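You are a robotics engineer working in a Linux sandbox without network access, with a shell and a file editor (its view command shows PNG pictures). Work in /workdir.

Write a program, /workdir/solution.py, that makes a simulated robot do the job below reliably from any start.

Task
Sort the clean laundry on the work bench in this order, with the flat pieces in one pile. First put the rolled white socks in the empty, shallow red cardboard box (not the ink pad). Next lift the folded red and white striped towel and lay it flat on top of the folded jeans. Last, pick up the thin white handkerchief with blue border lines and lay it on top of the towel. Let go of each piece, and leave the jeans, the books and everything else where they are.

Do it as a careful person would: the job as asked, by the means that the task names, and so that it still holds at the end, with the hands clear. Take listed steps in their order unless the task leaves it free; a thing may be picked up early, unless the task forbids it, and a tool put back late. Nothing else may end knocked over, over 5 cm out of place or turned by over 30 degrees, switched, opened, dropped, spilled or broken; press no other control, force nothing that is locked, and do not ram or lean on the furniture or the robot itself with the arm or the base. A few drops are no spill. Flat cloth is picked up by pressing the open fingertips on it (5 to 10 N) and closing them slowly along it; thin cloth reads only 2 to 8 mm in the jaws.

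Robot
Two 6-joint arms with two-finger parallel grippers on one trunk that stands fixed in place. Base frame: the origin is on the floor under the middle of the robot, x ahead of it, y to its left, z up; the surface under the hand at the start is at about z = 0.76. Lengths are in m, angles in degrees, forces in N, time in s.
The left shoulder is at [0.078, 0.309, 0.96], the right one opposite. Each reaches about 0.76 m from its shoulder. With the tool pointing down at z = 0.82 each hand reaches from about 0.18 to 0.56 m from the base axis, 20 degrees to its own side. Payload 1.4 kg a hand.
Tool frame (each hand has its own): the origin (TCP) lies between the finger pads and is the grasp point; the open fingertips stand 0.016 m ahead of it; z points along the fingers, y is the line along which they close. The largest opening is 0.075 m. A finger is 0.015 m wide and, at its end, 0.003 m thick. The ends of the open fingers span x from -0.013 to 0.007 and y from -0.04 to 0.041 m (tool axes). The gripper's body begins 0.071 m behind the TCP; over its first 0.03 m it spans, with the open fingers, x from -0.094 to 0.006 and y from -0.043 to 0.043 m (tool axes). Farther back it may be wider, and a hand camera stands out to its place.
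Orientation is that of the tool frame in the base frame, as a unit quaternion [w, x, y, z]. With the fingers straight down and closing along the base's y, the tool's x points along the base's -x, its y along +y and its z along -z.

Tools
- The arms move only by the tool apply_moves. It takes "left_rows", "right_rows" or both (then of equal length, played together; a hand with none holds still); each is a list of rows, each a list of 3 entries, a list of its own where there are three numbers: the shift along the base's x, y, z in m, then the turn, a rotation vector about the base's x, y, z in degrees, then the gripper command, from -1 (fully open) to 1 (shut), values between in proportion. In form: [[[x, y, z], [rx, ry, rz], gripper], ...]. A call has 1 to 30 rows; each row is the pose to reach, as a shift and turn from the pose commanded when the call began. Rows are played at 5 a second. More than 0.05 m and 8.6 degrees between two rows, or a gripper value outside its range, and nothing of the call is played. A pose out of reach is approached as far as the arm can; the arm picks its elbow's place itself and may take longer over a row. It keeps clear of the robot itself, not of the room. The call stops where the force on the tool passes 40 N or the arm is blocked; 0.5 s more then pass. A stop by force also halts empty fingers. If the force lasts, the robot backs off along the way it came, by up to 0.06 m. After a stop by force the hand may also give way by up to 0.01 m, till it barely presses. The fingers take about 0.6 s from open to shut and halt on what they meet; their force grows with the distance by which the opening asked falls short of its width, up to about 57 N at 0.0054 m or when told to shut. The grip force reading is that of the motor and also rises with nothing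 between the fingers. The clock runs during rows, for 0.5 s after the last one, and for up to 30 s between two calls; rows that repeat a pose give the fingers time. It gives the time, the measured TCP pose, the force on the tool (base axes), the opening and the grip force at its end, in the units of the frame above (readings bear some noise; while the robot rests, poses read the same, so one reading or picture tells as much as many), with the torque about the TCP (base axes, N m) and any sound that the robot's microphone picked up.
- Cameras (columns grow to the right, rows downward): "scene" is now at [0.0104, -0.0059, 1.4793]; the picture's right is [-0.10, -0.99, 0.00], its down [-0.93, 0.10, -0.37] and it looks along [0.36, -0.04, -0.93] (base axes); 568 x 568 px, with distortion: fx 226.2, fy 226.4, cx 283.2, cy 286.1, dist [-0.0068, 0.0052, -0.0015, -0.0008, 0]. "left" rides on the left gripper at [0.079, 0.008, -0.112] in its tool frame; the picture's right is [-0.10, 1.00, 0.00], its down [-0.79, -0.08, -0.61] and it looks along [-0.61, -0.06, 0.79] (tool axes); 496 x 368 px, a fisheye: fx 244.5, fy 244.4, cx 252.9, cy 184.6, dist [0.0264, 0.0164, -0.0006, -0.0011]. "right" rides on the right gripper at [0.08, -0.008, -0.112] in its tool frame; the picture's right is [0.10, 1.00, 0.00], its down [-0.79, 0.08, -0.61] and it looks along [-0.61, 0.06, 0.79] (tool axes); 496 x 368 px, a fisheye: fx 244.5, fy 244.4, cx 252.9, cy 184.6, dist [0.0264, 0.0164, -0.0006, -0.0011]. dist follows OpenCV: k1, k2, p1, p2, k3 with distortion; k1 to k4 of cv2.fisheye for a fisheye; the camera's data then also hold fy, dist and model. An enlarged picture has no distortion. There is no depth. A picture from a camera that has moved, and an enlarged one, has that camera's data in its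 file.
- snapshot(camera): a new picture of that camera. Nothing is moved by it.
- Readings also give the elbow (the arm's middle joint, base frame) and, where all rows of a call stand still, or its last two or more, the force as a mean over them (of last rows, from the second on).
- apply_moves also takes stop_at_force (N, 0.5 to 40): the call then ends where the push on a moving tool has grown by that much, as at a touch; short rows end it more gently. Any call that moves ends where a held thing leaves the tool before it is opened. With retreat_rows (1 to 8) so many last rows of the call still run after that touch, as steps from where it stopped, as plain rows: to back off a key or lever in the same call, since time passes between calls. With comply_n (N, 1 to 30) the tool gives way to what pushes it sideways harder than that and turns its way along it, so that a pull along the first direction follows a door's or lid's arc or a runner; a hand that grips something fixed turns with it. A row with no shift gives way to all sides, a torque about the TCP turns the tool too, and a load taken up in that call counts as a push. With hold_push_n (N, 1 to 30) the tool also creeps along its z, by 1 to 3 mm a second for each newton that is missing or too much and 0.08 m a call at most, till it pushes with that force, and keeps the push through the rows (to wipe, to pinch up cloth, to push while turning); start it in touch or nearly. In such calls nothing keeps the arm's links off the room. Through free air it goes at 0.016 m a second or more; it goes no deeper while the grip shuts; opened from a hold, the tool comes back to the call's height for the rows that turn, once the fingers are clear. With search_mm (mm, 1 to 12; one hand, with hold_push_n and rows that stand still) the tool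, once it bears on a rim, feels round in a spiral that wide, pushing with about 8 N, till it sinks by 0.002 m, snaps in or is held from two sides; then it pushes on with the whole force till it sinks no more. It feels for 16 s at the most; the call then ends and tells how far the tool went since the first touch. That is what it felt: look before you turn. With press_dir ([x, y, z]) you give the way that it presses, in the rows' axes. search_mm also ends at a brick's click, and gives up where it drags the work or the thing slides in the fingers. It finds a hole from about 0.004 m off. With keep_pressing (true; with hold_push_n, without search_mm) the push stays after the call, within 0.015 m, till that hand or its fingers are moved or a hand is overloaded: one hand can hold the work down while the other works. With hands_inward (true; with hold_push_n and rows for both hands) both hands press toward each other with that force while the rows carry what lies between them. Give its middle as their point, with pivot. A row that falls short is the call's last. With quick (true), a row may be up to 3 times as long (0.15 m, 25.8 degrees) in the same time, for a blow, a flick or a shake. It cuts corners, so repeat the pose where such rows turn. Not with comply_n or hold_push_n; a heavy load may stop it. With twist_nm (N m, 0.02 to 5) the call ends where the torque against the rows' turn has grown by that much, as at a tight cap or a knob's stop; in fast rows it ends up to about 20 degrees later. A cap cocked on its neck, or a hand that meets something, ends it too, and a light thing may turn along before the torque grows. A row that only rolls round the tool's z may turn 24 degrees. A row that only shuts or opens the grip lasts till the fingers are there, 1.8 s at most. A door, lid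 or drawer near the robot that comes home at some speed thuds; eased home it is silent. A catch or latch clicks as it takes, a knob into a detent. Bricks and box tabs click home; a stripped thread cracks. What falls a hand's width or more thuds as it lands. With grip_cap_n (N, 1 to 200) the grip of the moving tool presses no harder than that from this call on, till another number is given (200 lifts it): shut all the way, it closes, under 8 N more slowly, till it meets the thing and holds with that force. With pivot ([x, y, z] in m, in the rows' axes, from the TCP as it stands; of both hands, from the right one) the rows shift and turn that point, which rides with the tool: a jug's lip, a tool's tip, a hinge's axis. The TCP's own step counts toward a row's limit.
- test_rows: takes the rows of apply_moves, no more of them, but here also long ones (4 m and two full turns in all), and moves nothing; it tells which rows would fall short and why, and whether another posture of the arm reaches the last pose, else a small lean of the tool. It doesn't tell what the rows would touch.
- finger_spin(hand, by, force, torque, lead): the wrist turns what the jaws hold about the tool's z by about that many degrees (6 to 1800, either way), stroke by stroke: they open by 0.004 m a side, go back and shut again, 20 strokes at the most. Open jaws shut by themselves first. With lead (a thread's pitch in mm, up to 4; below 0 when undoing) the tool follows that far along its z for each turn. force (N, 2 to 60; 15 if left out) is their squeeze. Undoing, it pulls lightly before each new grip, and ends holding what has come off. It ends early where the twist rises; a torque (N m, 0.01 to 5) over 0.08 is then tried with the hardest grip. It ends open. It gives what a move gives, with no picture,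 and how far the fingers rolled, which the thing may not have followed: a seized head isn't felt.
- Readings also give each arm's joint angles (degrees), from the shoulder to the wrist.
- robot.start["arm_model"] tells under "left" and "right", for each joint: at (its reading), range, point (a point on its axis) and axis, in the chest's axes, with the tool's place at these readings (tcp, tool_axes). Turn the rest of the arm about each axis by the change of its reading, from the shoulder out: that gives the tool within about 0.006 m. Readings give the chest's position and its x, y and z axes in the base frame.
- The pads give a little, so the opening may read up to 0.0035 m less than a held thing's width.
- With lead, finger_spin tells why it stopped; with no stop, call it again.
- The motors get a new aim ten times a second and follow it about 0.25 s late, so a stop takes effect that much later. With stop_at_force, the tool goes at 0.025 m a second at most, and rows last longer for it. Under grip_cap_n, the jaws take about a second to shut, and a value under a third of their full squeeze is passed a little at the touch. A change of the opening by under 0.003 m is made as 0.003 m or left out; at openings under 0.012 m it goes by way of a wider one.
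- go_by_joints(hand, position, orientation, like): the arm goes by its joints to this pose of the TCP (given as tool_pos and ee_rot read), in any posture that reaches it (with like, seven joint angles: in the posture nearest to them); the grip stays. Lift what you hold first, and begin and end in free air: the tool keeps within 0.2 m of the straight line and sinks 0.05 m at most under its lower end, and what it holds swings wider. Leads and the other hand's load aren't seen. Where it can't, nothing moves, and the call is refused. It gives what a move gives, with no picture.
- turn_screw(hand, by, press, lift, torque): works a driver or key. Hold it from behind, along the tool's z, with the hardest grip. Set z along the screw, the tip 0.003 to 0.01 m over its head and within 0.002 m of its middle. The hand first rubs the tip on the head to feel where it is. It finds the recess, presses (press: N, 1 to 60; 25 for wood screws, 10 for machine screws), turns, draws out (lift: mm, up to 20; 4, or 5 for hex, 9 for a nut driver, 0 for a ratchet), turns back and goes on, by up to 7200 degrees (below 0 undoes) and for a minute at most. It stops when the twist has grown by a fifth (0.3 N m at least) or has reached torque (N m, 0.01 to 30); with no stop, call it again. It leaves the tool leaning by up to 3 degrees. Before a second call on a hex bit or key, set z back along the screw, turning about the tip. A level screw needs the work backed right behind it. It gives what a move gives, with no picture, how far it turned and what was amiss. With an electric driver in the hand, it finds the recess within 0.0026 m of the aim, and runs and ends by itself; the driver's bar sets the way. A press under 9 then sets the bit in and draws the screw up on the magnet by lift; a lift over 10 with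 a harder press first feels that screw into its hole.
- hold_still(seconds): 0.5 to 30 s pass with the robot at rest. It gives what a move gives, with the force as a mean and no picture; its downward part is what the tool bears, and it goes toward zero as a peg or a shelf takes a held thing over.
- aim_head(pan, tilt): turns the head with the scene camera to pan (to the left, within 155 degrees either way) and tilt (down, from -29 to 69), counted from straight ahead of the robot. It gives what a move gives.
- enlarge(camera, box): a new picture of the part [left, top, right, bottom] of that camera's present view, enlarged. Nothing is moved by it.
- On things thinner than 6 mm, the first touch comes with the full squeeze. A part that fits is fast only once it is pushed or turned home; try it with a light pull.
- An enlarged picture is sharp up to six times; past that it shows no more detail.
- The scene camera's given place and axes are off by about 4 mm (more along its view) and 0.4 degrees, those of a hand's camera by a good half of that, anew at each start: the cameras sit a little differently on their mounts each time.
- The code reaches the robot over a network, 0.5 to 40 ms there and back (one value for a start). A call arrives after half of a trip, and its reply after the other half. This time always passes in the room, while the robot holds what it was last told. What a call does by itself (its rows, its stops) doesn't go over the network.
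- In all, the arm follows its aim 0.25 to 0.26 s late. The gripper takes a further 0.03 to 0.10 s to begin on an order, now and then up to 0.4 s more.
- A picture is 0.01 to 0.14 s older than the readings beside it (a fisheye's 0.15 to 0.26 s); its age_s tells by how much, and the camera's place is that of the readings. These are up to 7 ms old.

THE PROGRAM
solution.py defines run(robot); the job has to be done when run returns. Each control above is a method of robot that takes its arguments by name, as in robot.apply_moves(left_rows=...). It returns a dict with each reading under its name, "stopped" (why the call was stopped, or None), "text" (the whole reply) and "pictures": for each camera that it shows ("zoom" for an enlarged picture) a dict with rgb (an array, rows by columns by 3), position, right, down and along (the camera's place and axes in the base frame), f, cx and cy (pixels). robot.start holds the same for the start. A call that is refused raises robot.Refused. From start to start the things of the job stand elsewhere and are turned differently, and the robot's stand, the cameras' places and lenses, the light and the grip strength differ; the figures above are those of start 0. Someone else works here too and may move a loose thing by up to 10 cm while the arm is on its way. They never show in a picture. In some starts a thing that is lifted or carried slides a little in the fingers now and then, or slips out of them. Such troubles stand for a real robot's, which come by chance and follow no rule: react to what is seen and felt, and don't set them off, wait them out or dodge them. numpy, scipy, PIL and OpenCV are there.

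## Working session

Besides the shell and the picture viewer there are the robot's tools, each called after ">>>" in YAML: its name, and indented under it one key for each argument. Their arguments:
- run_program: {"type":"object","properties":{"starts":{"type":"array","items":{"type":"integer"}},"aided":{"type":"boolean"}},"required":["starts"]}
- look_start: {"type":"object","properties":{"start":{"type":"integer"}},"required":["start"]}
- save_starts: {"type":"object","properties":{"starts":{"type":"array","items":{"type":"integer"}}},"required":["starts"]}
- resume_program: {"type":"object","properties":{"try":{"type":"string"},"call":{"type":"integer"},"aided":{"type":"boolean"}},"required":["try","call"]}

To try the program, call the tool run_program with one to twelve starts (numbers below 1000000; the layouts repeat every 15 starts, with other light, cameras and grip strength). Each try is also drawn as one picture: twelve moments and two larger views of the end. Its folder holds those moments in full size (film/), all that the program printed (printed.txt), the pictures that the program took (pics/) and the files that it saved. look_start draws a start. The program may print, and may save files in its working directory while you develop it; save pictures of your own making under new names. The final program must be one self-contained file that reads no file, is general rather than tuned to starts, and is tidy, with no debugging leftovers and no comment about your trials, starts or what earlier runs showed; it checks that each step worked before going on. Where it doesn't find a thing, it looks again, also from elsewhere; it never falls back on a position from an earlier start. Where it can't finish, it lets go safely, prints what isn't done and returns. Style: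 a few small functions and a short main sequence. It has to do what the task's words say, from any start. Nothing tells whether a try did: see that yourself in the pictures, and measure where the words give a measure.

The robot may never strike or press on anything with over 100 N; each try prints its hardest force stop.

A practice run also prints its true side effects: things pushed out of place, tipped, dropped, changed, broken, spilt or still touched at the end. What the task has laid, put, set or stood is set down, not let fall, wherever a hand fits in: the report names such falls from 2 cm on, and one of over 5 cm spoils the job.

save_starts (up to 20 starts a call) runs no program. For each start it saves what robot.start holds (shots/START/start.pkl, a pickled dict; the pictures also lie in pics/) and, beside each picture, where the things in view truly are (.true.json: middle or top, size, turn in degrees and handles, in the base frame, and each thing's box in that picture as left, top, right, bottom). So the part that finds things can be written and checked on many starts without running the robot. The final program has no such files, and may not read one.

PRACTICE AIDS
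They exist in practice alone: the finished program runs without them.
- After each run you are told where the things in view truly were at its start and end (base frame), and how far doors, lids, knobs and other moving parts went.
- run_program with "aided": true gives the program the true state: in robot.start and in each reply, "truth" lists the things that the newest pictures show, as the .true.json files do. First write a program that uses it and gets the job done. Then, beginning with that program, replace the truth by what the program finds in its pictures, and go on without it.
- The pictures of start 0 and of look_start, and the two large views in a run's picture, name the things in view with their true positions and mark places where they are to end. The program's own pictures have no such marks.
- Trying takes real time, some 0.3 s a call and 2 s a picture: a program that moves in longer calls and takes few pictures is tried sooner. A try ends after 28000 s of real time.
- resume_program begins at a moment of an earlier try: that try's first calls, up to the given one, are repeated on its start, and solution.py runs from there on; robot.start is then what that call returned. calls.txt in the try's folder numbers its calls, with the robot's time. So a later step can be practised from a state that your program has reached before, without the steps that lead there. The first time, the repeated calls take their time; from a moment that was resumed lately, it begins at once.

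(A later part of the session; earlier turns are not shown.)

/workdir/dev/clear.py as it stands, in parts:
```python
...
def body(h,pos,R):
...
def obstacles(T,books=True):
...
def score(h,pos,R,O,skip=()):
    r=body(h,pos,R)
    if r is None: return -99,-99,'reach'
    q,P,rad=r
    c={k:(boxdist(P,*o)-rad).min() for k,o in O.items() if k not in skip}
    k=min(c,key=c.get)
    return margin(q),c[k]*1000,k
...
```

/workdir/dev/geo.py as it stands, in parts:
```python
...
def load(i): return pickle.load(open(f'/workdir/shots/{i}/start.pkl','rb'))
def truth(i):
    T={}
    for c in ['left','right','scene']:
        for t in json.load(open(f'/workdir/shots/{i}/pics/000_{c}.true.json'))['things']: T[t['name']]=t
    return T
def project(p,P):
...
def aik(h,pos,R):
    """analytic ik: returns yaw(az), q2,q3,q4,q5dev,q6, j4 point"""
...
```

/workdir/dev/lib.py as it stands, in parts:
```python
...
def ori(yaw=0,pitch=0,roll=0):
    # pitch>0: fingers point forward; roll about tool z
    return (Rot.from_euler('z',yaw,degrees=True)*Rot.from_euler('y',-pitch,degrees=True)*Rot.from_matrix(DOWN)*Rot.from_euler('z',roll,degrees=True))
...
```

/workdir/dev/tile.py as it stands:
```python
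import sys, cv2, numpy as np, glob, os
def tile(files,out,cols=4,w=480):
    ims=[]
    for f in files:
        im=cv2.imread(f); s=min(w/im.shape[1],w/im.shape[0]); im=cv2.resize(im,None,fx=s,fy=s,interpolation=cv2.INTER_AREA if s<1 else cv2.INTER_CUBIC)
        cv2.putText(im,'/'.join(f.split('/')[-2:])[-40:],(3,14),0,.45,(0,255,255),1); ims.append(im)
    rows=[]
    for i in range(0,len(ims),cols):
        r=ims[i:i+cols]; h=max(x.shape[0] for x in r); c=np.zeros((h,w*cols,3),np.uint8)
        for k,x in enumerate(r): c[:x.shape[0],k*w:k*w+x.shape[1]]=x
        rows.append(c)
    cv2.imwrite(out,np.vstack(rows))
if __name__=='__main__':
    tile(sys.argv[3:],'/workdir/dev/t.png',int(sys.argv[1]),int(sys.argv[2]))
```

View /workdir/dev/t.png

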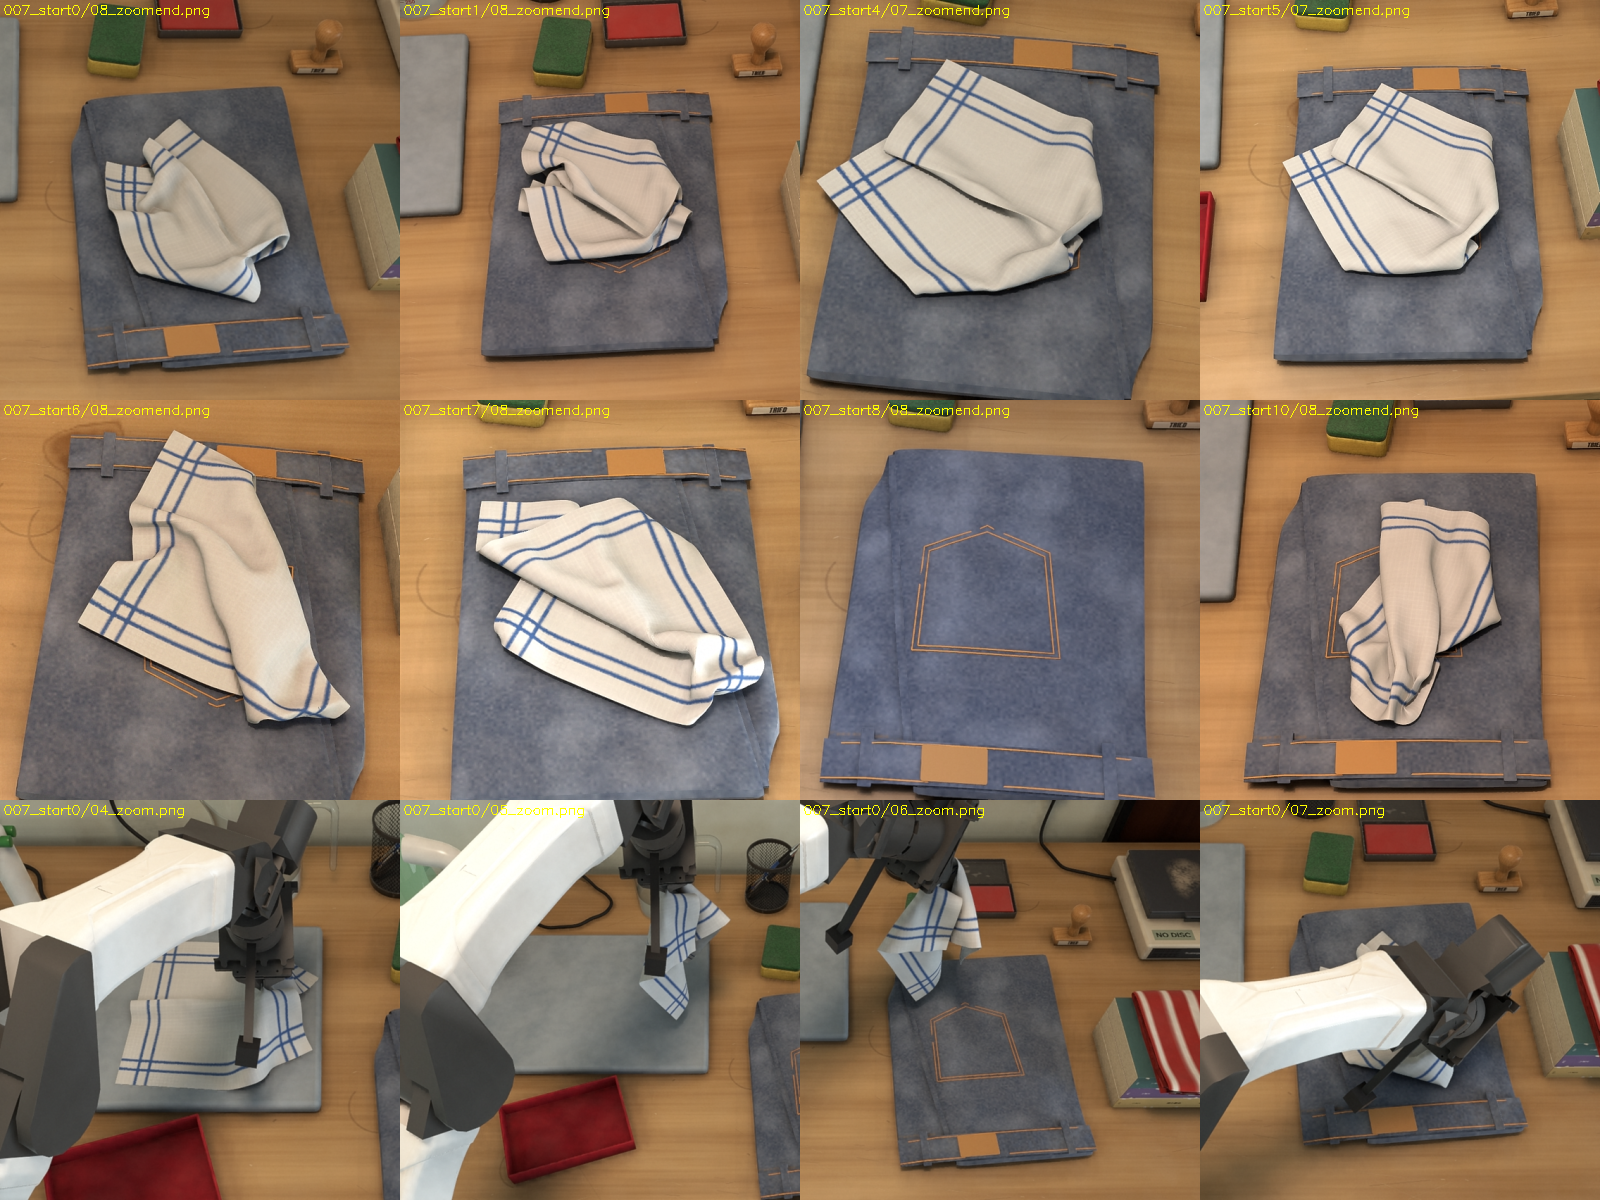

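```bash
cd /workdir/dev; grep -A3 shut ../runs/007_start8/log.txt | cut -c1-200; cat > s1.py <<'E'
from clear import *
def reach(h,pos,R):
    r=aik(h,pos,R)
    if r is None: return -1
    S=np.array([.06,.3 if h=='left' else -.3,.96]); J=r[1]; d=J-S
    return .516-np.hypot(np.hypot(d[0],d[1])-.02,d[2])
for h,roll,psis in (('left',90,range(-90,-35,5)),('right',90,range(-60,95,10)),('right',-90,range(-60,95,10))):
    print(h,roll)
    for i in range(15):
        T=truth(i); O=obstacles(T); t=T['folded tea towel']; c=np.array(t['centre'])
        a=np.radians(t['yaw']+90); u=np.array([np.cos(a),np.sin(a),0]); v=np.array([-u[1],u[0],0])
        out=[]
        for psi in psis:
          for dip in (5,10,15,20):
            s=.04 if psi<-20 else (-.04 if psi>20 else 0)
            if h=='right' and psi<-20: s=.04
            R=ori(psi+np.degrees(a),90-dip,roll); G=c-u*.065+v*s-.016*R[:,2]
            res=[score(h,G-k*R[:,2]+[0,0,z],R,O,('books',)) for k,z in ((0,0),(.06,0),(0,.06))]
            m=min(r[0] for r in res); cl=min(r[1] for r in res)
            if m>3 and cl>10: out.append((psi,dip,int(m),int(cl),int(1000*reach(h,G,R))))
        d={}
        for o in out: d.setdefault(o[1],[]).append(o[0])
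        print(i,c[:2],{k:(min(x),max(x)) for k,x in sorted(d.items())},'reach',max([o[4] for o in out],default=0))
E
python3 s1.py
```

```text
shut       t=13.5 left pos [0.491 0.232 0.796] z [ 0.22  0.02 -0.98] F [0.5, -0.2, 1.5] w 0.0598 q [9, 43, 0, 86, 37, 92, 8]
      ! stopped in row 2 (left hand): the held thing left the tool; the commanded pose is now the measured one
   HK  ([0.584, 0.231, 0.779], [[0.457, 0.346, 0.779], [0.459, 0.116, 0.78], [0.707, 0.106, 0.779], [0.706, 0.355, 0.781]], 0.98)
go         t=15.2 left pos [0.467 0.234 0.866] z [ 0.2   0.01 -0.98] F [1.4, 0.3, -2.4] w 0.0 q [9, 33, 0, 86, 48, 92, 8]
left 90
0 [ 0.416 -0.457] {5: (-90, -75), 10: (-90, -70), 15: (-90, -65), 20: (-90, -70)} reach 16
1 [ 0.449 -0.309] {5: (-90, -70), 10: (-90, -65), 15: (-90, -55), 20: (-90, -40)} reach 132
2 [ 0.494 -0.467] {} reach 0
3 [ 0.402 -0.286] {5: (-90, -80), 10: (-90, -80), 15: (-90, -70), 20: (-90, -65)} reach 175
4 [ 0.366 -0.39 ] {5: (-90, -80), 10: (-90, -80), 15: (-90, -70), 20: (-90, -70)} reach 99
5 [ 0.424 -0.3  ] {5: (-90, -80), 10: (-90, -75), 15: (-90, -65), 20: (-90, -55)} reach 151
6 [ 0.414 -0.401] {5: (-90, -70), 10: (-90, -70), 15: (-90, -60), 20: (-90, -50)} reach 69
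7 [ 0.438 -0.336] {5: (-90, -70), 10: (-90, -70), 15: (-90, -55), 20: (-90, -40)} reach 114
8 [ 0.386 -0.39 ] {5: (-90, -80), 10: (-90, -80), 15: (-90, -70), 20: (-90, -70)} reach 88
9 [ 0.39  -0.519] {} reach 0
10 [ 0.435 -0.309] {5: (-90, -70), 10: (-90, -70), 15: (-90, -55), 20: (-90, -40)} reach 140
11 [ 0.413 -0.429] {5: (-90, -70), 10: (-90, -65), 15: (-90, -55), 20: (-90, -50)} reach 46
12 [ 0.38  -0.333] {5: (-90, -85), 10: (-90, -85), 15: (-90, -75), 20: (-90, -75)} reach 142
13 [ 0.362 -0.402] {5: (-90, -80), 10: (-90, -80), 15: (-90, -75), 20: (-90, -75)} reach 90
14 [ 0.422 -0.402] {5: (-90, -70), 10: (-90, -70), 15: (-90, -55), 20: (-90, -45)} reach 65
right 90
0 [ 0.416 -0.457] {5: (20, 20), 10: (20, 20), 15: (20, 30), 20: (0, 30)} reach 362
1 [ 0.449 -0.309] {5: (40, 40), 10: (40, 40), 15: (30, 50), 20: (20, 50)} reach 378
2 [ 0.494 -0.467] {5: (20, 30), 10: (10, 30), 15: (-50, 30), 20: (-10, 40)} reach 376
3 [ 0.402 -0.286] {10: (50, 50), 15: (50, 50), 20: (40, 60)} reach 302
4 [ 0.366 -0.39 ] {15: (40, 40), 20: (40, 40)} reach 217
5 [ 0.424 -0.3  ] {5: (40, 40), 10: (40, 40), 15: (40, 50), 20: (20, 50)} reach 398
6 [ 0.414 -0.401] {5: (30, 30), 10: (30, 30), 15: (30, 40), 20: (10, 40)} reach 386
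7 [ 0.438 -0.336] {10: (40, 40), 15: (30, 50), 20: (20, 50)} reach 371
8 [ 0.386 -0.39 ] {10: (30, 30), 15: (30, 40), 20: (30, 40)} reach 239
9 [ 0.39  -0.519] {5: (10, 20), 10: (10, 20), 15: (10, 20), 20: (-10, 30)} reach 374
10 [ 0.435 -0.309] {5: (40, 40), 10: (40, 50), 15: (40, 50), 20: (20, 60)} reach 397
11 [ 0.413 -0.429] {5: (30, 30), 10: (30, 30), 15: (30, 40), 20: (10, 40)} reach 375
12 [ 0.38  -0.333] {20: (50, 50)} reach 198
13 [ 0.362 -0.402] {15: (40, 40), 20: (30, 40)} reach 254
14 [ 0.422 -0.402] {5: (30, 30), 10: (30, 30), 15: (30, 40), 20: (10, 40)} reach 382
right -90
0 [ 0.416 -0.457] {15: (-60, -60), 20: (-60, -50)} reach 376
1 [ 0.449 -0.309] {5: (-50, -50), 10: (-50, -50), 15: (-60, -40), 20: (-60, -30)} reach 354
2 [ 0.494 -0.467] {5: (-60, -60), 10: (-60, -50), 15: (-60, 10), 20: (-60, -30)} reach 361
3 [ 0.402 -0.286] {20: (-60, -30)} reach 340
4 [ 0.366 -0.39 ] {} reach 0
5 [ 0.424 -0.3  ] {15: (-60, -60), 20: (-60, -30)} reach 366
6 [ 0.414 -0.401] {10: (-60, -60), 15: (-60, -60), 20: (-60, -40)} reach 378
7 [ 0.438 -0.336] {10: (-60, -60), 15: (-60, -50), 20: (-60, -30)} reach 376
8 [ 0.386 -0.39 ] {20: (-60, -60)} reach 290
9 [ 0.39  -0.519] {20: (-60, -50)} reach 388
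10 [ 0.435 -0.309] {15: (-60, -50), 20: (-60, -30)} reach 351
11 [ 0.413 -0.429] {10: (-60, -60), 15: (-60, -60), 20: (-60, -40)} reach 379
12 [ 0.38  -0.333] {10: (50, 50)} reach 251
13 [ 0.362 -0.402] {} reach 0
14 [ 0.422 -0.402] {10: (-60, -60), 15: (-60, -60), 20: (-60, -40)} reach 372
```

```bash
cd /workdir; ls runs/005_start6/*.png; python3 dev/tile.py 3 560 runs/005_start6/0[2-9]*.png runs/005_start6/1[0]*.png
```

```text
runs/005_start6/01_scene.png
runs/005_start6/02_leftpre.png
runs/005_start6/03_zoompre.png
runs/005_start6/04_leftin.png
runs/005_start6/05_zoomin.png
runs/005_start6/06_leftshut.png
runs/005_start6/07_leftup.png
runs/005_start6/08_zoomup.png
runs/005_start6/09_leftover.png
runs/005_start6/10_zoomover.png
runs/005_start6/11_leftlow.png
runs/005_start6/12_leftlow2.png
runs/005_start6/13_leftlow3.png
runs/005_start6/14_leftopen.png
runs/005_start6/15_leftback.png
runs/005_start6/16_zoomend.png
runs/005_start6/film.png
```

View /workdir/dev/t.png

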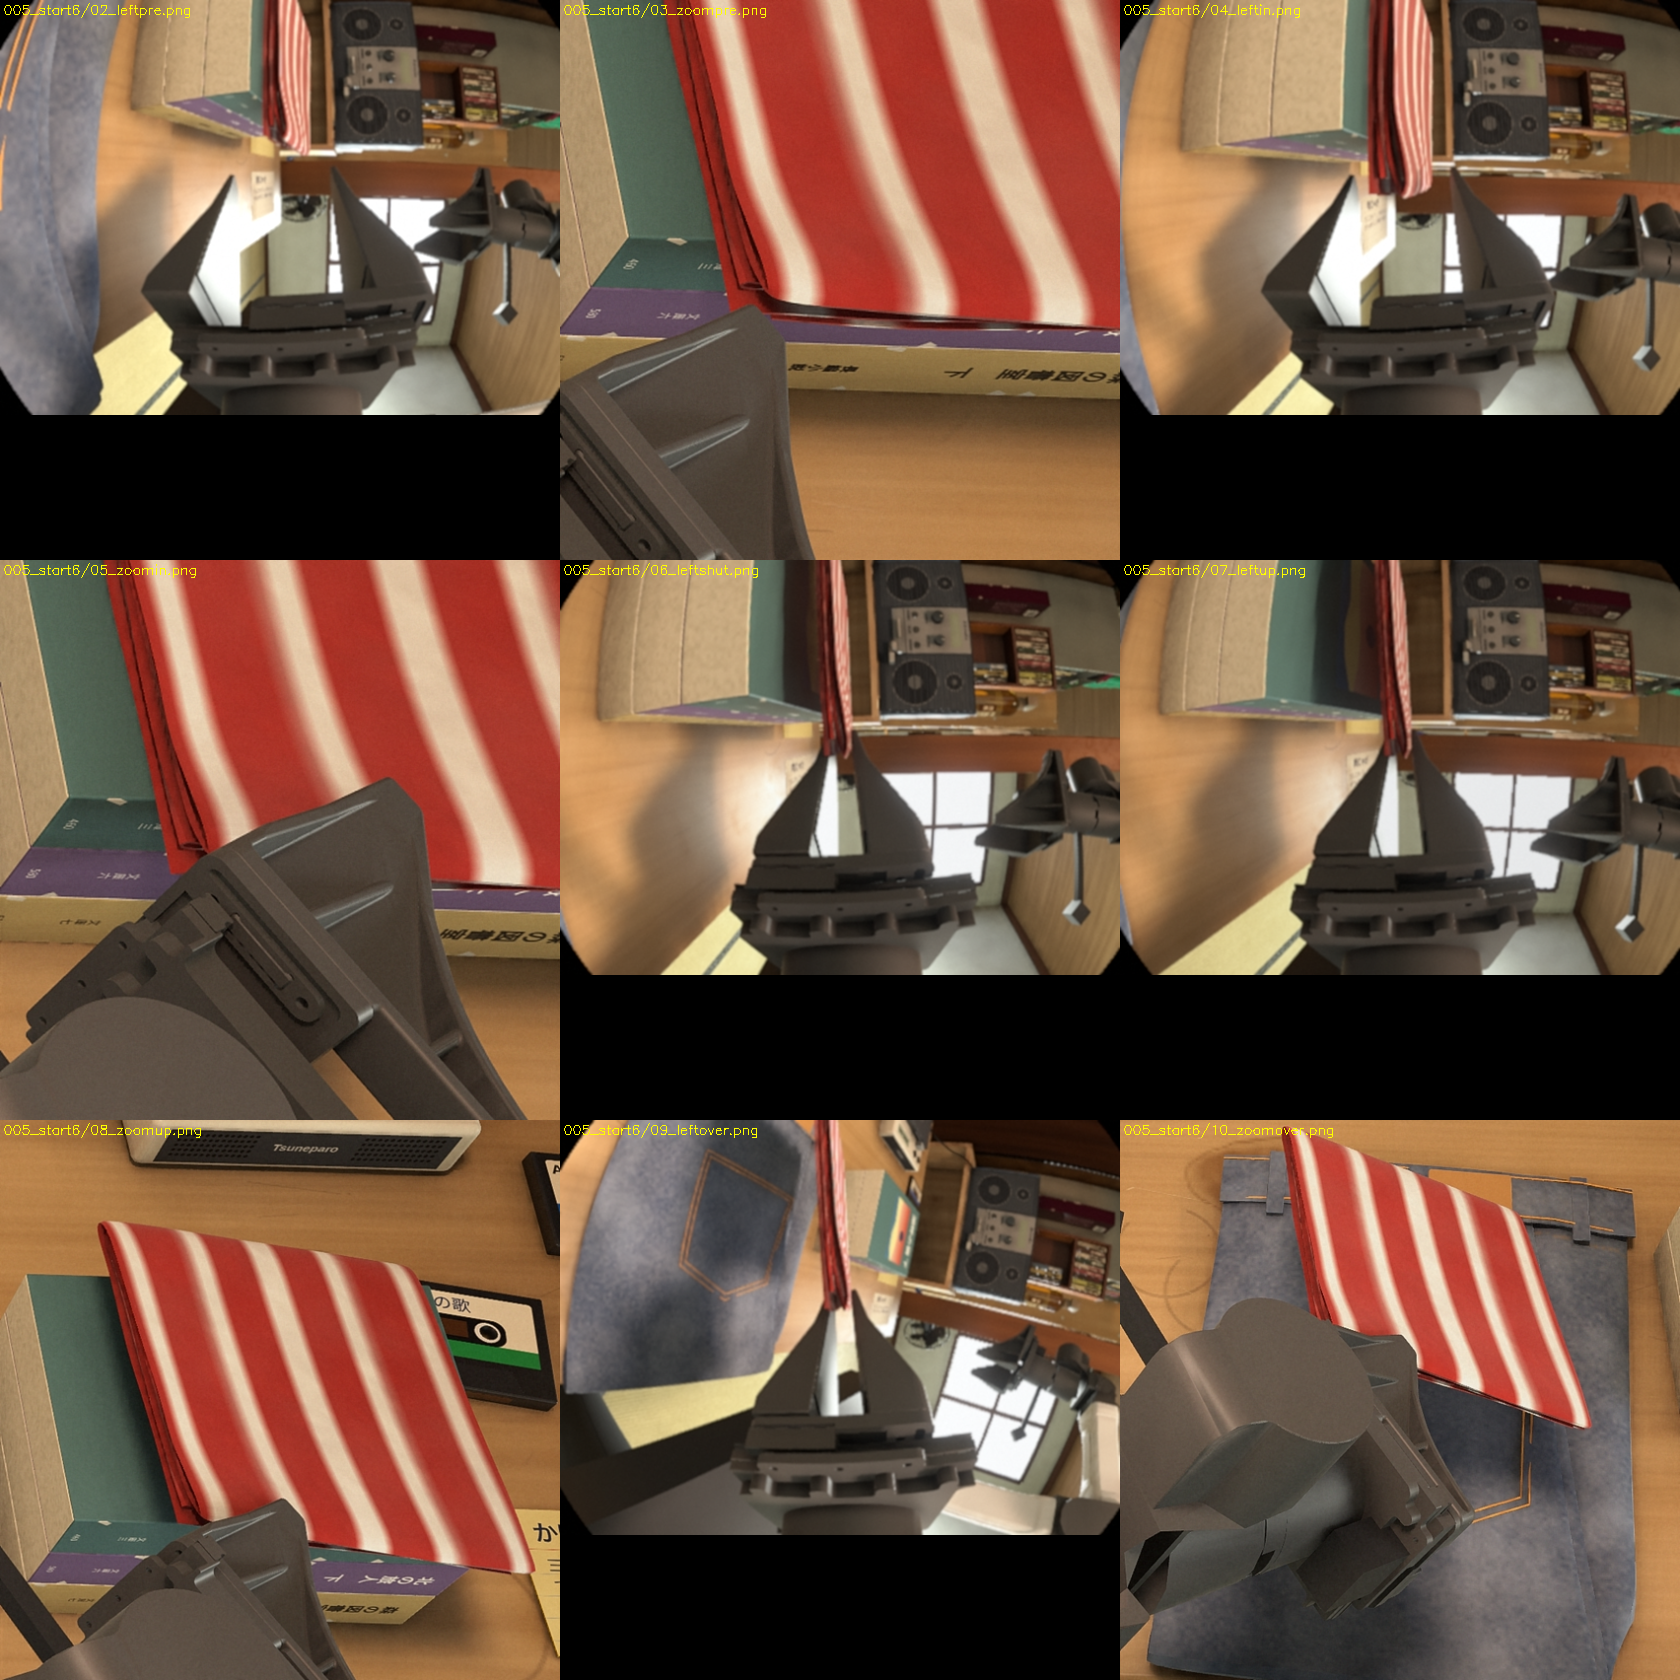

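```bash
cd /workdir/dev; cat > s2.py <<'E'
from clear import *
import copy
rng=np.random.default_rng(0)
def reach(h,pos,R):
    r=aik(h,pos,R)
    if r is None: return -1
    S=np.array([.06,.3 if h=='left' else -.3,.96]); J=r[1]; d=J-S
    return .516-np.hypot(np.hypot(d[0],d[1])-.02,d[2])
def sample():
    a=np.radians(rng.uniform(-7,6)); u=np.array([np.cos(a),np.sin(a),0]); v=np.array([-u[1],u[0],0])
    c=np.array([rng.uniform(.355,.50),rng.uniform(-.53,-.28),.858]); j=c+u*rng.uniform(-.05,.045)+v*rng.uniform(.26,.315); j[2]=.776
    T={'book':{'centre':c+.01*u+.008*v,'yaw':np.degrees(a)-90},'folded jeans':{'centre':j,'yaw':np.degrees(a)-90},'red card box':{'centre':c+v*.6-u*.08+[0,0,-.085],'yaw':0}}
    return c,j,a,u,v,obstacles(T)
S=[sample() for _ in range(300)]
def ev(h,s,psi,dip,side,psi2,dip2):
    c,j,a,u,v,O=s
    R=ori(psi,90-dip,90); G=c-u*.067+v*side-.016*R[:,2]
    res=[score(h,G-k*R[:,2]+[0,0,z],R,O,('books',)) for k,z in ((0,0),(.05,0),(0,.05))]
    g=min(r[0] for r in res)>3 and min(r[1] for r in res)>10 and reach(h,G,R)>.012
    off=Rot.from_euler('z',psi2-psi,degrees=True).apply(c-G); off[2]=0
    R2=ori(psi2,90-dip2,90); P=j-off; P[2]=.81; back=np.array([np.cos(np.radians(psi2)),np.sin(np.radians(psi2)),0])
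    res=[score(h,P-k*back+[0,0,z],R2,O,('jeans','table')) for k,z in ((0,0),(.05,0.01),(0,.1),(.05,.1))]
    return g,min(r[0] for r in res)>3 and min(r[1] for r in res)>10
rl=np.array([np.hypot(*((s[0]-s[3]*.067+s[4]*.04)[:2]-[.06,.3])) for s in S])
near=[s for s,r in zip(S,rl) if r<.745]; far=[s for s,r in zip(S,rl) if r>=.745]
print(len(near),len(far))
for psi in (-75,-80,-85):
  for dip in (10,15,20):
    print('L',psi,dip,np.mean([ev('left',s,psi+np.degrees(s[2]),dip,.04,psi+np.degrees(s[2]),33) for s in near],0))
for side in (0,-.03):
 for K in (35,45,55):
  for dip in (15,20):
    f=lambda s:np.degrees(np.arctan2(*((s[0]-s[3]*.067+s[4]*side)[:2]-[.06,-.3])[::-1]))+K
    print('R',side,K,dip,[np.mean([ev('right',s,f(s),dip,side,p2(s),35) for s in far],0).round(2) for p2 in (f,lambda s:30,lambda s:45,lambda s:60)])
E
python3 s2.py; cd ..; python3 - <<'E'
import sys; sys.path.insert(0,'dev')
from geo import *
import glob
ims=[]
for i in range(15):
    p=load(i)['pictures']['left']; t=truth(i)['rolled socks']; c=np.array(t['centre']); a=np.radians(t['yaw'])
    uv=project(p,c); im=np.ascontiguousarray(p['rgb'][...,::-1]); e=project(p,[c,c+.0425*np.array([np.cos(a),np.sin(a),0])])
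    cv2.line(im,tuple(e[0].astype(int)),tuple(e[1].astype(int)),(0,0,255),1)
    ims.append(cv2.resize(cv2.getRectSubPix(im,(150,150),tuple(map(float,uv))),(300,300),interpolation=cv2.INTER_CUBIC))
cv2.imwrite('dev/t.png',np.vstack([np.hstack(ims[k:k+5]) for k in (0,5,10)]))
E
```

```text
174 126
L -75 10 [0.644 0.293]
L -75 15 [0.851 0.293]
L -75 20 [0.897 0.293]
L -80 10 [0.764 0.195]
L -80 15 [0.931 0.195]
L -80 20 [0.954 0.195]
L -85 10 [0.92 0.08]
L -85 15 [0.989 0.08 ]
L -85 20 [1.   0.08]
R 0 35 15 [array([0.75, 0.21]), array([0.75, 0.56]), array([0.75, 0.33]), array([0.75, 0.04])]
R 0 35 20 [array([0.94, 0.22]), array([0.94, 0.56]), array([0.94, 0.33]), array([0.94, 0.04])]
R 0 45 15 [array([0.95, 0.27]), array([0.95, 0.52]), array([0.95, 0.44]), array([0.95, 0.1 ])]
R 0 45 20 [array([0.96, 0.28]), array([0.96, 0.51]), array([0.96, 0.45]), array([0.96, 0.1 ])]
R 0 55 15 [array([1.  , 0.43]), array([1.  , 0.51]), array([1.  , 0.53]), array([1.  , 0.17])]
R 0 55 20 [array([1.  , 0.43]), array([1.  , 0.51]), array([1.  , 0.54]), array([1.  , 0.17])]
R -0.03 35 15 [array([0.88, 0.16]), array([0.88, 0.46]), array([0.88, 0.1 ]), array([0.88, 0.  ])]
R -0.03 35 20 [array([0.98, 0.16]), array([0.98, 0.47]), array([0.98, 0.1 ]), array([0.98, 0.  ])]
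R -0.03 45 15 [array([1.  , 0.21]), array([1.  , 0.48]), array([1.  , 0.15]), array([1., 0.])]
R -0.03 45 20 [array([1.  , 0.24]), array([1.  , 0.48]), array([1.  , 0.15]), array([1., 0.])]
R -0.03 55 15 [array([1. , 0.4]), array([1.  , 0.49]), array([1.  , 0.22]), array([1.  , 0.02])]
R -0.03 55 20 [array([1. , 0.4]), array([1. , 0.5]), array([1.  , 0.22]), array([1.  , 0.02])]
```

View /workdir/dev/t.png

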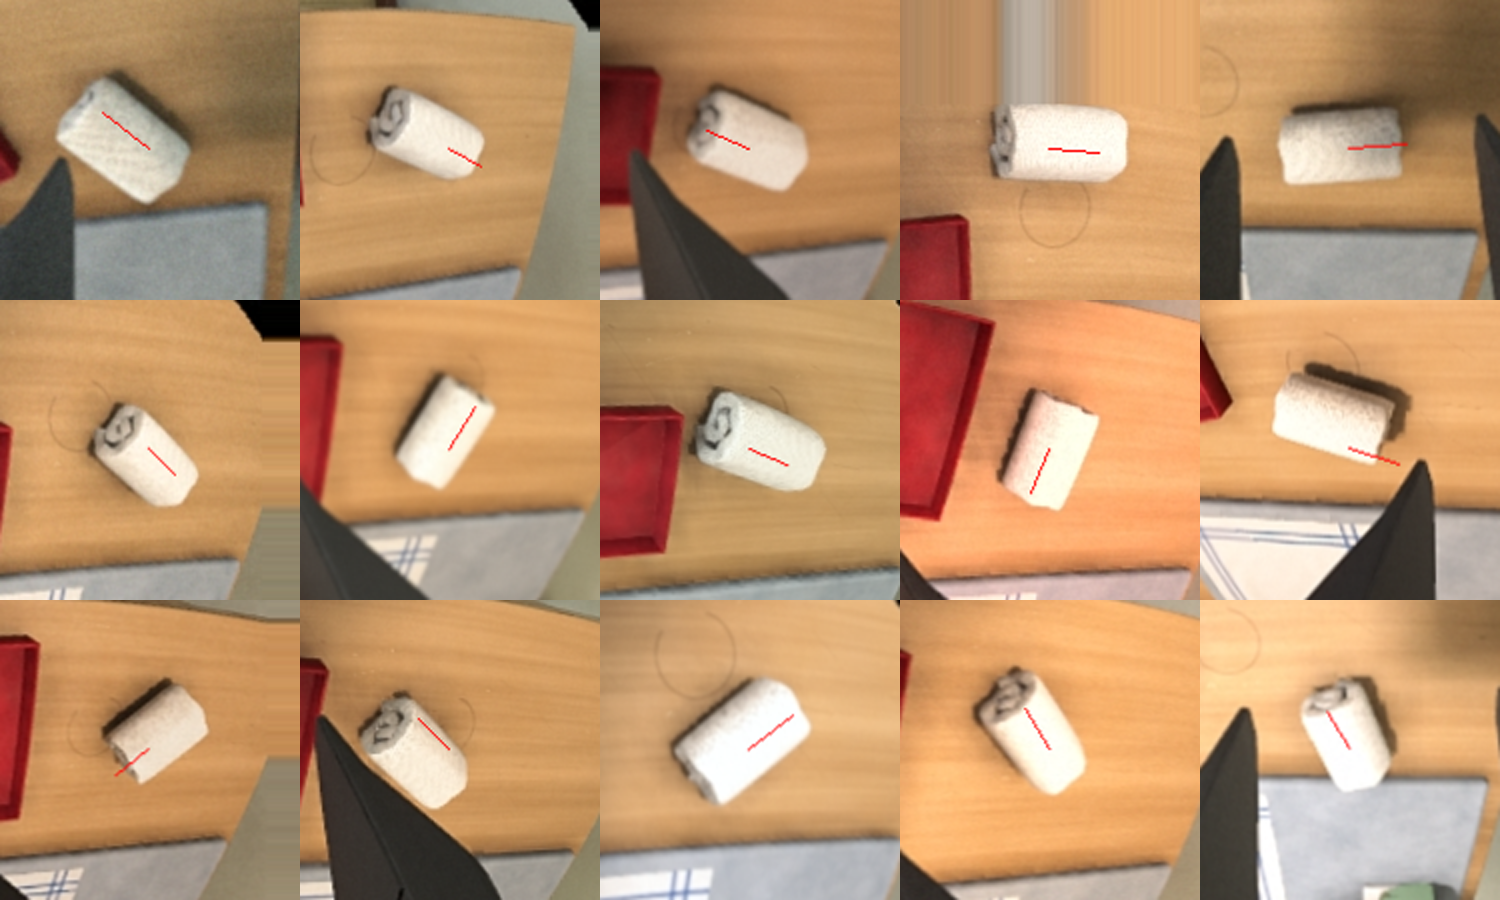

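```bash
cd /workdir/dev; cat > s3.py <<'E'
exec(open('s2.py').read().split("rl=np")[0])
from collections import Counter
rl=np.array([np.hypot(*((s[0]-s[3]*.067+s[4]*.04)[:2]-[.06,.3])) for s in S])
near=[s for s,r in zip(S,rl) if r<.745]; far=[s for s,r in zip(S,rl) if r>=.745]
def pl(h,s,psi,side,psi2,dip2,xmin=0):
    c,j,a,u,v,O=s; j=j.copy(); j[0]=max(j[0],xmin)
    R=ori(psi,75,90); G=c-u*.067+v*side-.016*R[:,2]
    off=Rot.from_euler('z',psi2-psi,degrees=True).apply(c-G); off[2]=0
    R2=ori(psi2,90-dip2,90); P=j-off; P[2]=.812; back=np.array([np.cos(np.radians(psi2)),np.sin(np.radians(psi2)),0])
    for n,(k,z) in enumerate(((0,0),(0,.1),(.04,0.01),(.04,.06))):
        b=body(h,P-k*back+[0,0,z],R2)
        if b is None: return f'{n}reach'
        m,cl,w=score(h,P-k*back+[0,0,z],R2,O,('jeans','table'))
        if m<3:
            q=b[0]; return f'{n}q'+str(2+np.argmin([min(q[1]+88,118-q[1]),175-q[2],88-abs(q[3]),88-abs(q[4]),118-abs(q[5])]))
        if cl<8: return f'{n}{w}'
    return 'ok'
for psi2 in (-85,-75,-65,-55,-45):
  for d in (30,40): print('L',psi2,d,Counter(pl('left',s,-82+np.degrees(s[2]),.04,psi2+np.degrees(s[2]),d,.39) for s in near).most_common())
for side in (0,-.03):
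 for psi2 in (10,20,30,40,50):
  for d in (30,40):
    f=lambda s:np.degrees(np.arctan2(*((s[0]-s[3]*.067+s[4]*side)[:2]-[.06,-.3])[::-1]))+52
    print('R',side,psi2,d,Counter(pl('right',s,f(s),side,psi2,d,.39) for s in far).most_common())
E
python3 s3.py
```

```text
L -85 30 [('0q6', 130), ('ok', 25), ('2q6', 19)]
L -85 40 [('0q6', 151), ('2q6', 14), ('ok', 9)]
L -75 30 [('ok', 99), ('0q6', 44), ('2q6', 24), ('0plate', 7)]
L -75 40 [('ok', 82), ('0q6', 62), ('2q6', 30)]
L -65 30 [('ok', 95), ('0plate', 71), ('2q6', 7), ('2q3', 1)]
L -65 40 [('ok', 145), ('2q6', 14), ('3plate', 9), ('0q6', 6)]
L -55 30 [('0plate', 102), ('ok', 67), ('2plate', 5)]
L -55 40 [('ok', 105), ('2plate', 64), ('3plate', 5)]
L -45 30 [('0plate', 120), ('ok', 43), ('2plate', 11)]
L -45 40 [('ok', 84), ('0plate', 54), ('2plate', 36)]
R 0 10 30 [('0q4', 53), ('ok', 37), ('2q3', 19), ('0plate', 12), ('0q3', 5)]
R 0 10 40 [('ok', 53), ('0q3', 40), ('2q3', 32), ('2q6', 1)]
R 0 20 30 [('0q4', 47), ('ok', 41), ('2q3', 24), ('0q3', 7), ('0plate', 7)]
R 0 20 40 [('ok', 58), ('0q3', 35), ('2q3', 33)]
R 0 30 30 [('ok', 65), ('0q3', 26), ('2q3', 23), ('0q4', 8), ('2plate', 2), ('0plate', 2)]
R 0 30 40 [('ok', 85), ('2q3', 27), ('0q3', 11), ('2plate', 3)]
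R 0 40 30 [('ok', 80), ('2plate', 25), ('2q3', 9), ('0books', 8), ('0q3', 3), ('0plate', 1)]
R 0 40 40 [('ok', 85), ('2plate', 29), ('0books', 8), ('2q3', 4)]
R 0 50 30 [('ok', 49), ('0books', 41), ('2plate', 20), ('2books', 16)]
R 0 50 40 [('ok', 56), ('0books', 39), ('2books', 19), ('2plate', 12)]
R -0.03 10 30 [('0q4', 67), ('2q3', 28), ('ok', 21), ('0plate', 6), ('0q3', 4)]
R -0.03 10 40 [('0q3', 50), ('ok', 46), ('2q3', 30)]
R -0.03 20 30 [('ok', 40), ('2q3', 31), ('0q4', 27), ('0q3', 25), ('0plate', 3)]
R -0.03 20 40 [('ok', 63), ('0q3', 32), ('2q3', 30), ('2plate', 1)]
R -0.03 30 30 [('ok', 66), ('2q3', 17), ('2plate', 16), ('0q3', 13), ('0books', 12), ('0plate', 1), ('0q4', 1)]
R -0.03 30 40 [('ok', 86), ('2plate', 19), ('2q3', 11), ('0books', 8), ('0q3', 2)]
R -0.03 40 30 [('0books', 55), ('ok', 51), ('2plate', 16), ('2q3', 3), ('2books', 1)]
R -0.03 40 40 [('ok', 64), ('0books', 53), ('2plate', 8), ('2books', 1)]
R -0.03 50 30 [('0books', 108), ('ok', 17), ('2plate', 1)]
R -0.03 50 40 [('0books', 102), ('ok', 22), ('2books', 2)]
```

```bash
cd /workdir/dev; cat > arm.py <<'E'
import time
from collections import namedtuple

import cv2
import numpy as np
from scipy.spatial.transform import Rotation

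# Heights above the floor (m).
BENCH, BOARD, JEANS_TOP, BOOKS_TOP = 0.76, 0.778, 0.792, 0.85
TOWEL_THICK, TOWEL_HALF, SOCKS_RADIUS, HANKIE_HALF = 0.017, 0.08, 0.03, 0.125
TIP = 0.016  # the fingertips stand this far ahead of the TCP
OPEN, SHUT = -1.0, 1.0
UP = np.array([0.0, 0.0, 1.0])

Thing = namedtuple("Thing", "centre yaw size")


class Setback(Exception):
    """An attempt has to be given up; the step may be tried again."""


def heading(yaw):
    return np.array([np.cos(np.radians(yaw)), np.sin(np.radians(yaw)), 0.0])


def bearing(v):
    return np.degrees(np.arctan2(v[1], v[0]))


def nearest(yaw, to, period):
    """The angle nearest to `to` that equals `yaw` modulo `period`."""
    return to + (yaw - to + period / 2) % period - period / 2


def at_height(p, z):
    return np.array([p[0], p[1], z])


def attitude(yaw, pitch=0.0, roll=0.0):
    """Fingers down, pitched toward the heading `yaw`, then rolled about their own axis."""
    return Rotation.from_euler("ZYZ", [yaw, 180 - pitch, roll], degrees=True)


class Arm:
    def __init__(self, robot, side):
        self.robot, self.side, self.grip = robot, side, OPEN
        self.sign = 1 if side == "left" else -1
        self.shoulder = np.array([0.06, 0.3 * self.sign, 0.96])
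        self.read(robot.start)

    def read(self, reply):
        w, x, y, z = reply[self.side + "_ee_rot"]
        self.rot = Rotation.from_quat([x, y, z, w])
        self.pos = np.array(reply[self.side + "_tool_pos"])
        self.width = reply[self.side + "_grip_width"]

    def row(self, pos, rot, grip, part=1.0):
        turn = (rot * self.rot.inv()).as_rotvec(degrees=True)
        return [((pos - self.pos) * part).tolist(), (turn * part).tolist(),
                float(self.grip + (grip - self.grip) * part)]

    def go(self, pos=None, rot=None, grip=None, step=0.035, rows=1, **options):
        """Move in a straight line to a pose; returns why it stopped early, or None."""
        pos = self.pos if pos is None else np.asarray(pos, float)
        rot = self.rot if rot is None else rot
        grip = self.grip if grip is None else grip
        turn = np.degrees((rot * self.rot.inv()).magnitude())
        n = min(30, int(np.ceil(max(rows, np.linalg.norm(pos - self.pos) / step, turn / 7))))
        path = [self.row(pos, rot, grip, k / n) for k in range(1, n + 1)]
        reply = self.robot.apply_moves(**{self.side + "_rows": path}, **options)
        self.grip = grip
        self.read(reply)
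        return reply["stopped"]

    def settle(self, pos, rot, **options):
        """Go to a pose and take up what the soft joints fall short by."""
        self.go(pos, rot, **options)
        if np.linalg.norm(pos - self.pos) > 0.003:
            self.go(pos, rot)

    def reaches(self, poses):
        rows = [self.row(pos, rot, self.grip) for pos, rot in poses]
        reply = self.robot.test_rows(**{self.side + "_rows": rows})
        return not any("fall short" in key for key in reply)

    def radial(self, p):
        return bearing(p - self.shoulder)

    def from_above(self, tip, yaw):
        """The most upright pose with level fingertips at `tip` that leaves the elbow bent."""
        span = np.linalg.norm((tip - self.shoulder)[:2])
        for pitch in range(max(10, int((tip[2] - 0.93) * 280)), 85):
            s, c = np.sin(np.radians(pitch)), np.cos(np.radians(pitch))
            if np.hypot(span - 0.02 - 0.24 * s + 0.044 * c, tip[2] - 0.96 + 0.24 * c + 0.044 * s) < 0.5:
                break
        rot = attitude(yaw, pitch)
        return tip - rot.apply(UP * TIP), rot

    def park(self):
        """Rise and swing out to the side, clear of the head camera's view."""
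        if self.pos[2] < 0.95:
            self.go(at_height(self.pos, 0.98))
        self.go([0.22, 0.5 * self.sign, 1.02], attitude(35 * self.sign, 12), OPEN, step=0.045, grip_cap_n=200)

E
cat > steps.py <<'E'

def socks_into_box(arm, eyes, socks, box):
    for height in (0.13, 0.08, 0.08, 0.08):
        rot = attitude(nearest(socks.yaw, arm.radial(socks.centre), 180))
        arm.settle(socks.centre + UP * height, rot, grip=OPEN)
        seen = eyes.socks_below(arm, socks)
        moved, socks = np.linalg.norm(seen.centre - socks.centre), seen
        if height < 0.1 and moved < 0.012:
            break
    rot = attitude(nearest(socks.yaw, arm.radial(socks.centre), 180))
    arm.settle(socks.centre + UP * 0.055, rot)
    arm.settle(socks.centre, rot, step=0.015)
    arm.go(grip=SHUT, rows=6, grip_cap_n=25)
    held = arm.pos[2] - BENCH
    arm.go(arm.pos + UP * 0.06, step=0.02)
    if arm.width < 0.03:
        raise Setback("the socks are not in the hand")
    for _ in range(3):
        rot = attitude(nearest(box.yaw, arm.radial(box.centre), 180))
        arm.settle(at_height(box.centre, BENCH + held + 0.06), rot, step=0.03)
        seen = eyes.box_below(arm, box)
        moved, box = np.linalg.norm(seen.centre - box.centre), seen
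        if moved < 0.02:
            break
    arm.settle(at_height(box.centre, BENCH + held + 0.002), rot, step=0.012)
    arm.go(grip=-0.9, rows=5)
    arm.go(arm.pos + UP * 0.1, step=0.025)


def towel_onto_jeans(left, right, eyes, towel, jeans):
    ahead, across = heading(towel.yaw), heading(towel.yaw + 90)
    tip = towel.centre - ahead * (0.082 - 0.015) + across * 0.036
    if np.linalg.norm((tip - left.shoulder)[:2]) < 0.745:
        arm, yaw, turns = left, towel.yaw - 82, (-80, -72, -64, -56)
        arm.go([0.42, 0.05, 1.0], attitude(-45, 65, 45))
    else:
        tip = towel.centre - ahead * (0.082 - 0.019)
        arm, yaw, turns = right, right.radial(tip) + 55, (22, 30, 38, 14)
        arm.go([0.36, -0.45, 1.0], attitude(10, 55, 45))
    rot = attitude(yaw, 75, 90)
    along = rot.apply(UP)
    grasp = tip - along * TIP
    arm.settle(grasp + UP * 0.04, rot, grip=SHUT)
    grasp = grasp + eyes.fingertip_error(arm, towel)
    back = heading(yaw) * (0.07 if arm is left else 0.045)
    arm.go(grasp - back + UP * 0.04, rot)
    arm.settle(grasp - back, rot, grip=-0.8, rows=4)
    arm.settle(grasp, rot, step=0.015)
    eyes.note('in', grasp)
    arm.go(grip=SHUT, rows=6)
    eyes.note('shut', grasp)
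    arm.go(arm.pos + UP * 0.06, step=0.015)
    eyes.note('up', grasp)
    if arm.width < 0.004:
        raise Setback("the towel is not in the hand")
    offset = Rotation.from_euler("z", -yaw, degrees=True).apply(at_height(towel.centre - tip + along * TIP, 0))
    for forward, dip, turn in [(f, d, t) for f in (0, 0.015, 0.03) for d in (33, 40) for t in turns]:
        down = attitude(jeans.yaw + turn, 90 - dip, 90)
        place = jeans.centre + heading(jeans.yaw) * forward - Rotation.from_euler("z", jeans.yaw + turn, degrees=True).apply(offset)
        place[2] = JEANS_TOP + 0.02
        out = place - down.apply(UP) * 0.05
        if arm.reaches([(place + UP * 0.1, down), (place, down), (out, down), (place - heading(0) * 0.01, down)]):
            break
    eyes.note(f'plan {forward} {dip} {turn}', None)
    arm.go(at_height(place, arm.pos[2]), attitude(jeans.yaw + turn, 70, 90), step=0.025)
    eyes.note('over', place)
    arm.go(place + UP * 0.09, down, step=0.02)
    arm.go(place + UP * 0.075, down)
    eyes.note('low', place)
    arm.go(place, down, step=0.008, grip_cap_n=5)
    eyes.note('down', place)
    arm.go(grip=0.0, rows=4)
    arm.go(out, down, step=0.008)
    eyes.note('out', place)
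    arm.go(at_height(arm.pos, 1.0), attitude(jeans.yaw + turn / 2, 50, 45))
    return arm


def press_down(arm, depth=0.018):
    """Go down until the hand lags its command by `depth`, which gives a push of about 7 N."""
    lag = 0.0
    while depth - lag > 0.003 and arm.pos[2] > BENCH:
        before, down = arm.pos[2], depth - lag
        arm.go(arm.pos - UP * down, step=0.006)
        lag += down - (before - arm.pos[2])


def hankie_onto_towel(arm, eyes, hankie, towel):
    edge = nearest(hankie.yaw, arm.radial(hankie.centre) - 90, 90)
    pinch = hankie.centre + heading(edge) * (HANKIE_HALF - 0.058)
    arm.go(*arm.from_above(pinch + UP * 0.12, edge + 90), OPEN)
    arm.settle(*arm.from_above(pinch + UP * 0.025, edge + 90))
    press_down(arm)
    for _ in range(3):
        if not arm.go(grip=SHUT, rows=10):
            break
    arm.go(*arm.from_above(pinch + UP * 0.08, edge + 90), step=0.015)
    if arm.width < 0.0006:
        raise Setback("the handkerchief is not in the hand")
    arm.go(*arm.from_above(pinch + [-0.03, -0.03, 0.22], edge + 90), step=0.02)
    yaw = arm.radial(towel.centre)
    way, top = heading(yaw - 90), at_height(towel.centre, JEANS_TOP + TOWEL_THICK)
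    for along, height in eyes.lay_path():
        arm.go(*arm.from_above(top + way * along + UP * height, yaw), step=0.018)
    eyes.note('laid', top)
    arm.go(grip=OPEN, rows=5)
    arm.go(arm.pos + UP * 0.1, step=0.02)

E
cat > aided.py <<'E'

import pickle
def log(*a):
    with open('log.txt','a') as f: f.write(' '.join(str(x) for x in a)+'\n')
np.set_printoptions(precision=3,suppress=True,linewidth=200)
class Spy:
    def __init__(s,r): s._r=r; s.start=r.start; s.Refused=r.Refused; s.T={}; s.n=0; s.tag=''
    def __getattr__(s,name):
        def f(**kw):
            r=getattr(s._r,name)(**kw)
            extra=[ln[:200] for ln in r['text'].split('\n') if not ln.startswith(('clock','left_','right_','chest','head'))]
            if name=='apply_moves':
                h='left' if 'left_rows' in kw else 'right'; rows=kw[h+'_rows']
                log(f"t={r['clock']:.1f} {h[0]} n={len(rows)} d={np.array(rows[-1][0])} g={rows[-1][2]:.1f} -> {np.array(r[h+'_tool_pos'])} F{r[h+'_ft_force']} w={r[h+'_grip_width']} q{[int(x) for x in r[h+'_joint angles']]}",*['\n    ! '+e for e in extra])
            elif name=='test_rows': log('   test',extra)
            if r.get('pictures') and name in('snapshot','enlarge'):
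                for k,p in r['pictures'].items():
                    s.n+=1; nm=f'{s.n:02d}_{k}_{s.tag}'; cv2.imwrite(nm+'.png',p['rgb'][...,::-1]); q={a:b for a,b in p.items() if a!='rgb'}; q['truth']=r.get('truth'); q['state']=getattr(s,'state',None); pickle.dump(q,open(nm+'.pkl','wb'))
                for t in r.get('truth') or []:
                    if t['name'] in ('rolled socks','red card box','folded jeans','folded tea towel','handkerchief'):
                        o=s.T.get(t['name']); s.T[t['name']]=t
                        if o is None or np.linalg.norm(np.subtract(o['centre'],t['centre']))>.002: log('      TRUE',nm,t['name'],t['centre'],t.get('yaw',''),t.get('tilt',''),t.get('lies_open',''))
            if name=='apply_moves': s.state={k:v for k,v in r.items() if k.startswith(('left_','right_'))}
            return r
        return f
class Eyes:
    def __init__(s,robot): s.r=robot
    def survey(s,tag):
        s.r.tag=tag; s.cam=s.r.snapshot(camera='scene')['pictures']['scene']; s.r.enlarge(camera='scene',box=[84,70,484,470])
    def zoom(s,P,half,tag):
        p=s.cam; d=np.array(P)-p['position']; u=p['f']*(d@p['right'])/(d@p['along'])+p['cx']; v=p['f']*(d@p['down'])/(d@p['along'])+p['cy']
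        s.r.tag=tag; s.r.enlarge(camera='scene',box=[int(u-half),int(v-half),int(u+half),int(v+half)])
    def thing(s,n,dy=0,per=360):
        t=s.r.T[n]; y=t.get('yaw',0)+dy
        if n=='handkerchief': c=np.array(t['own_corners']); y=bearing(c[3]+c[2]-c[0]-c[1])
        return Thing(np.array(t['centre']),nearest(y,0,per),None)
    def socks_below(s,arm,socks): s.r.tag='socks'; s.r.snapshot(camera='left'); return s.thing('rolled socks')
    def box_below(s,arm,box): s.r.tag='box'; s.r.snapshot(camera='left'); s.zoom(box.centre,70,'box'); return s.thing('red card box',90)
    def fingertip_error(s,arm,towel): s.zoom(arm.pos,47,'tip'); return np.zeros(3)
    def note(s,tag,P):
        log('   --',tag)
        if P is not None: s.zoom(P,60,tag)
    def lay_path(s):
        k=int(s.r.start['left_tool_pos'][0]*1e4)%3; log('laypath',k)
        return [[(-.125,.2),(-.1,.15),(-.02,.08),(.067,.012)],[(-.22,.2),(-.16,.12),(-.05,.05),(.067,.012)],[(-.2,.2),(-.1,.13),(.0,.11),(.075,.012)]][k]
def run(robot):
    robot=Spy(robot); left,right=Arm(robot,'left'),Arm(robot,'right'); eyes=Eyes(robot)
    left.park(); right.park(); robot.aim_head(pan=0,tilt=60)
    eyes.survey('s0')
    try: socks_into_box(left,eyes,eyes.thing('rolled socks'),eyes.thing('red card box',90))
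    except Setback as e: print(e)
    left.park(); eyes.survey('s1')
    try: towel_onto_jeans(left,right,eyes,eyes.thing('folded tea towel',90,180),eyes.thing('folded jeans',90,180))
    except Setback as e: print(e)
    left.park(); right.park(); eyes.survey('s2')
    t=eyes.thing('folded tea towel'); j=eyes.thing('folded jeans'); print('towel-jeans',t.centre-j.centre,robot.T['folded tea towel']['tilt'])
    try: hankie_onto_towel(left,eyes,eyes.thing('handkerchief'),t if t.centre[2]<.83 else j)
    except Setback as e: print(e)
    left.park(); eyes.survey('s3'); eyes.zoom(j.centre,60,'end')
    print('hankie-towel',eyes.thing('handkerchief').centre-eyes.thing('folded tea towel').centre,robot.T['handkerchief']['lies_open'])
E
cat arm.py steps.py aided.py > ../solution.py
python3 - <<'E'
exec(open('arm.py').read())
import geo
print(np.abs(attitude(30,40,50).as_matrix()-geo.ori(30,40,50)).max())
E
```

```text
4.440892098500626e-16
```

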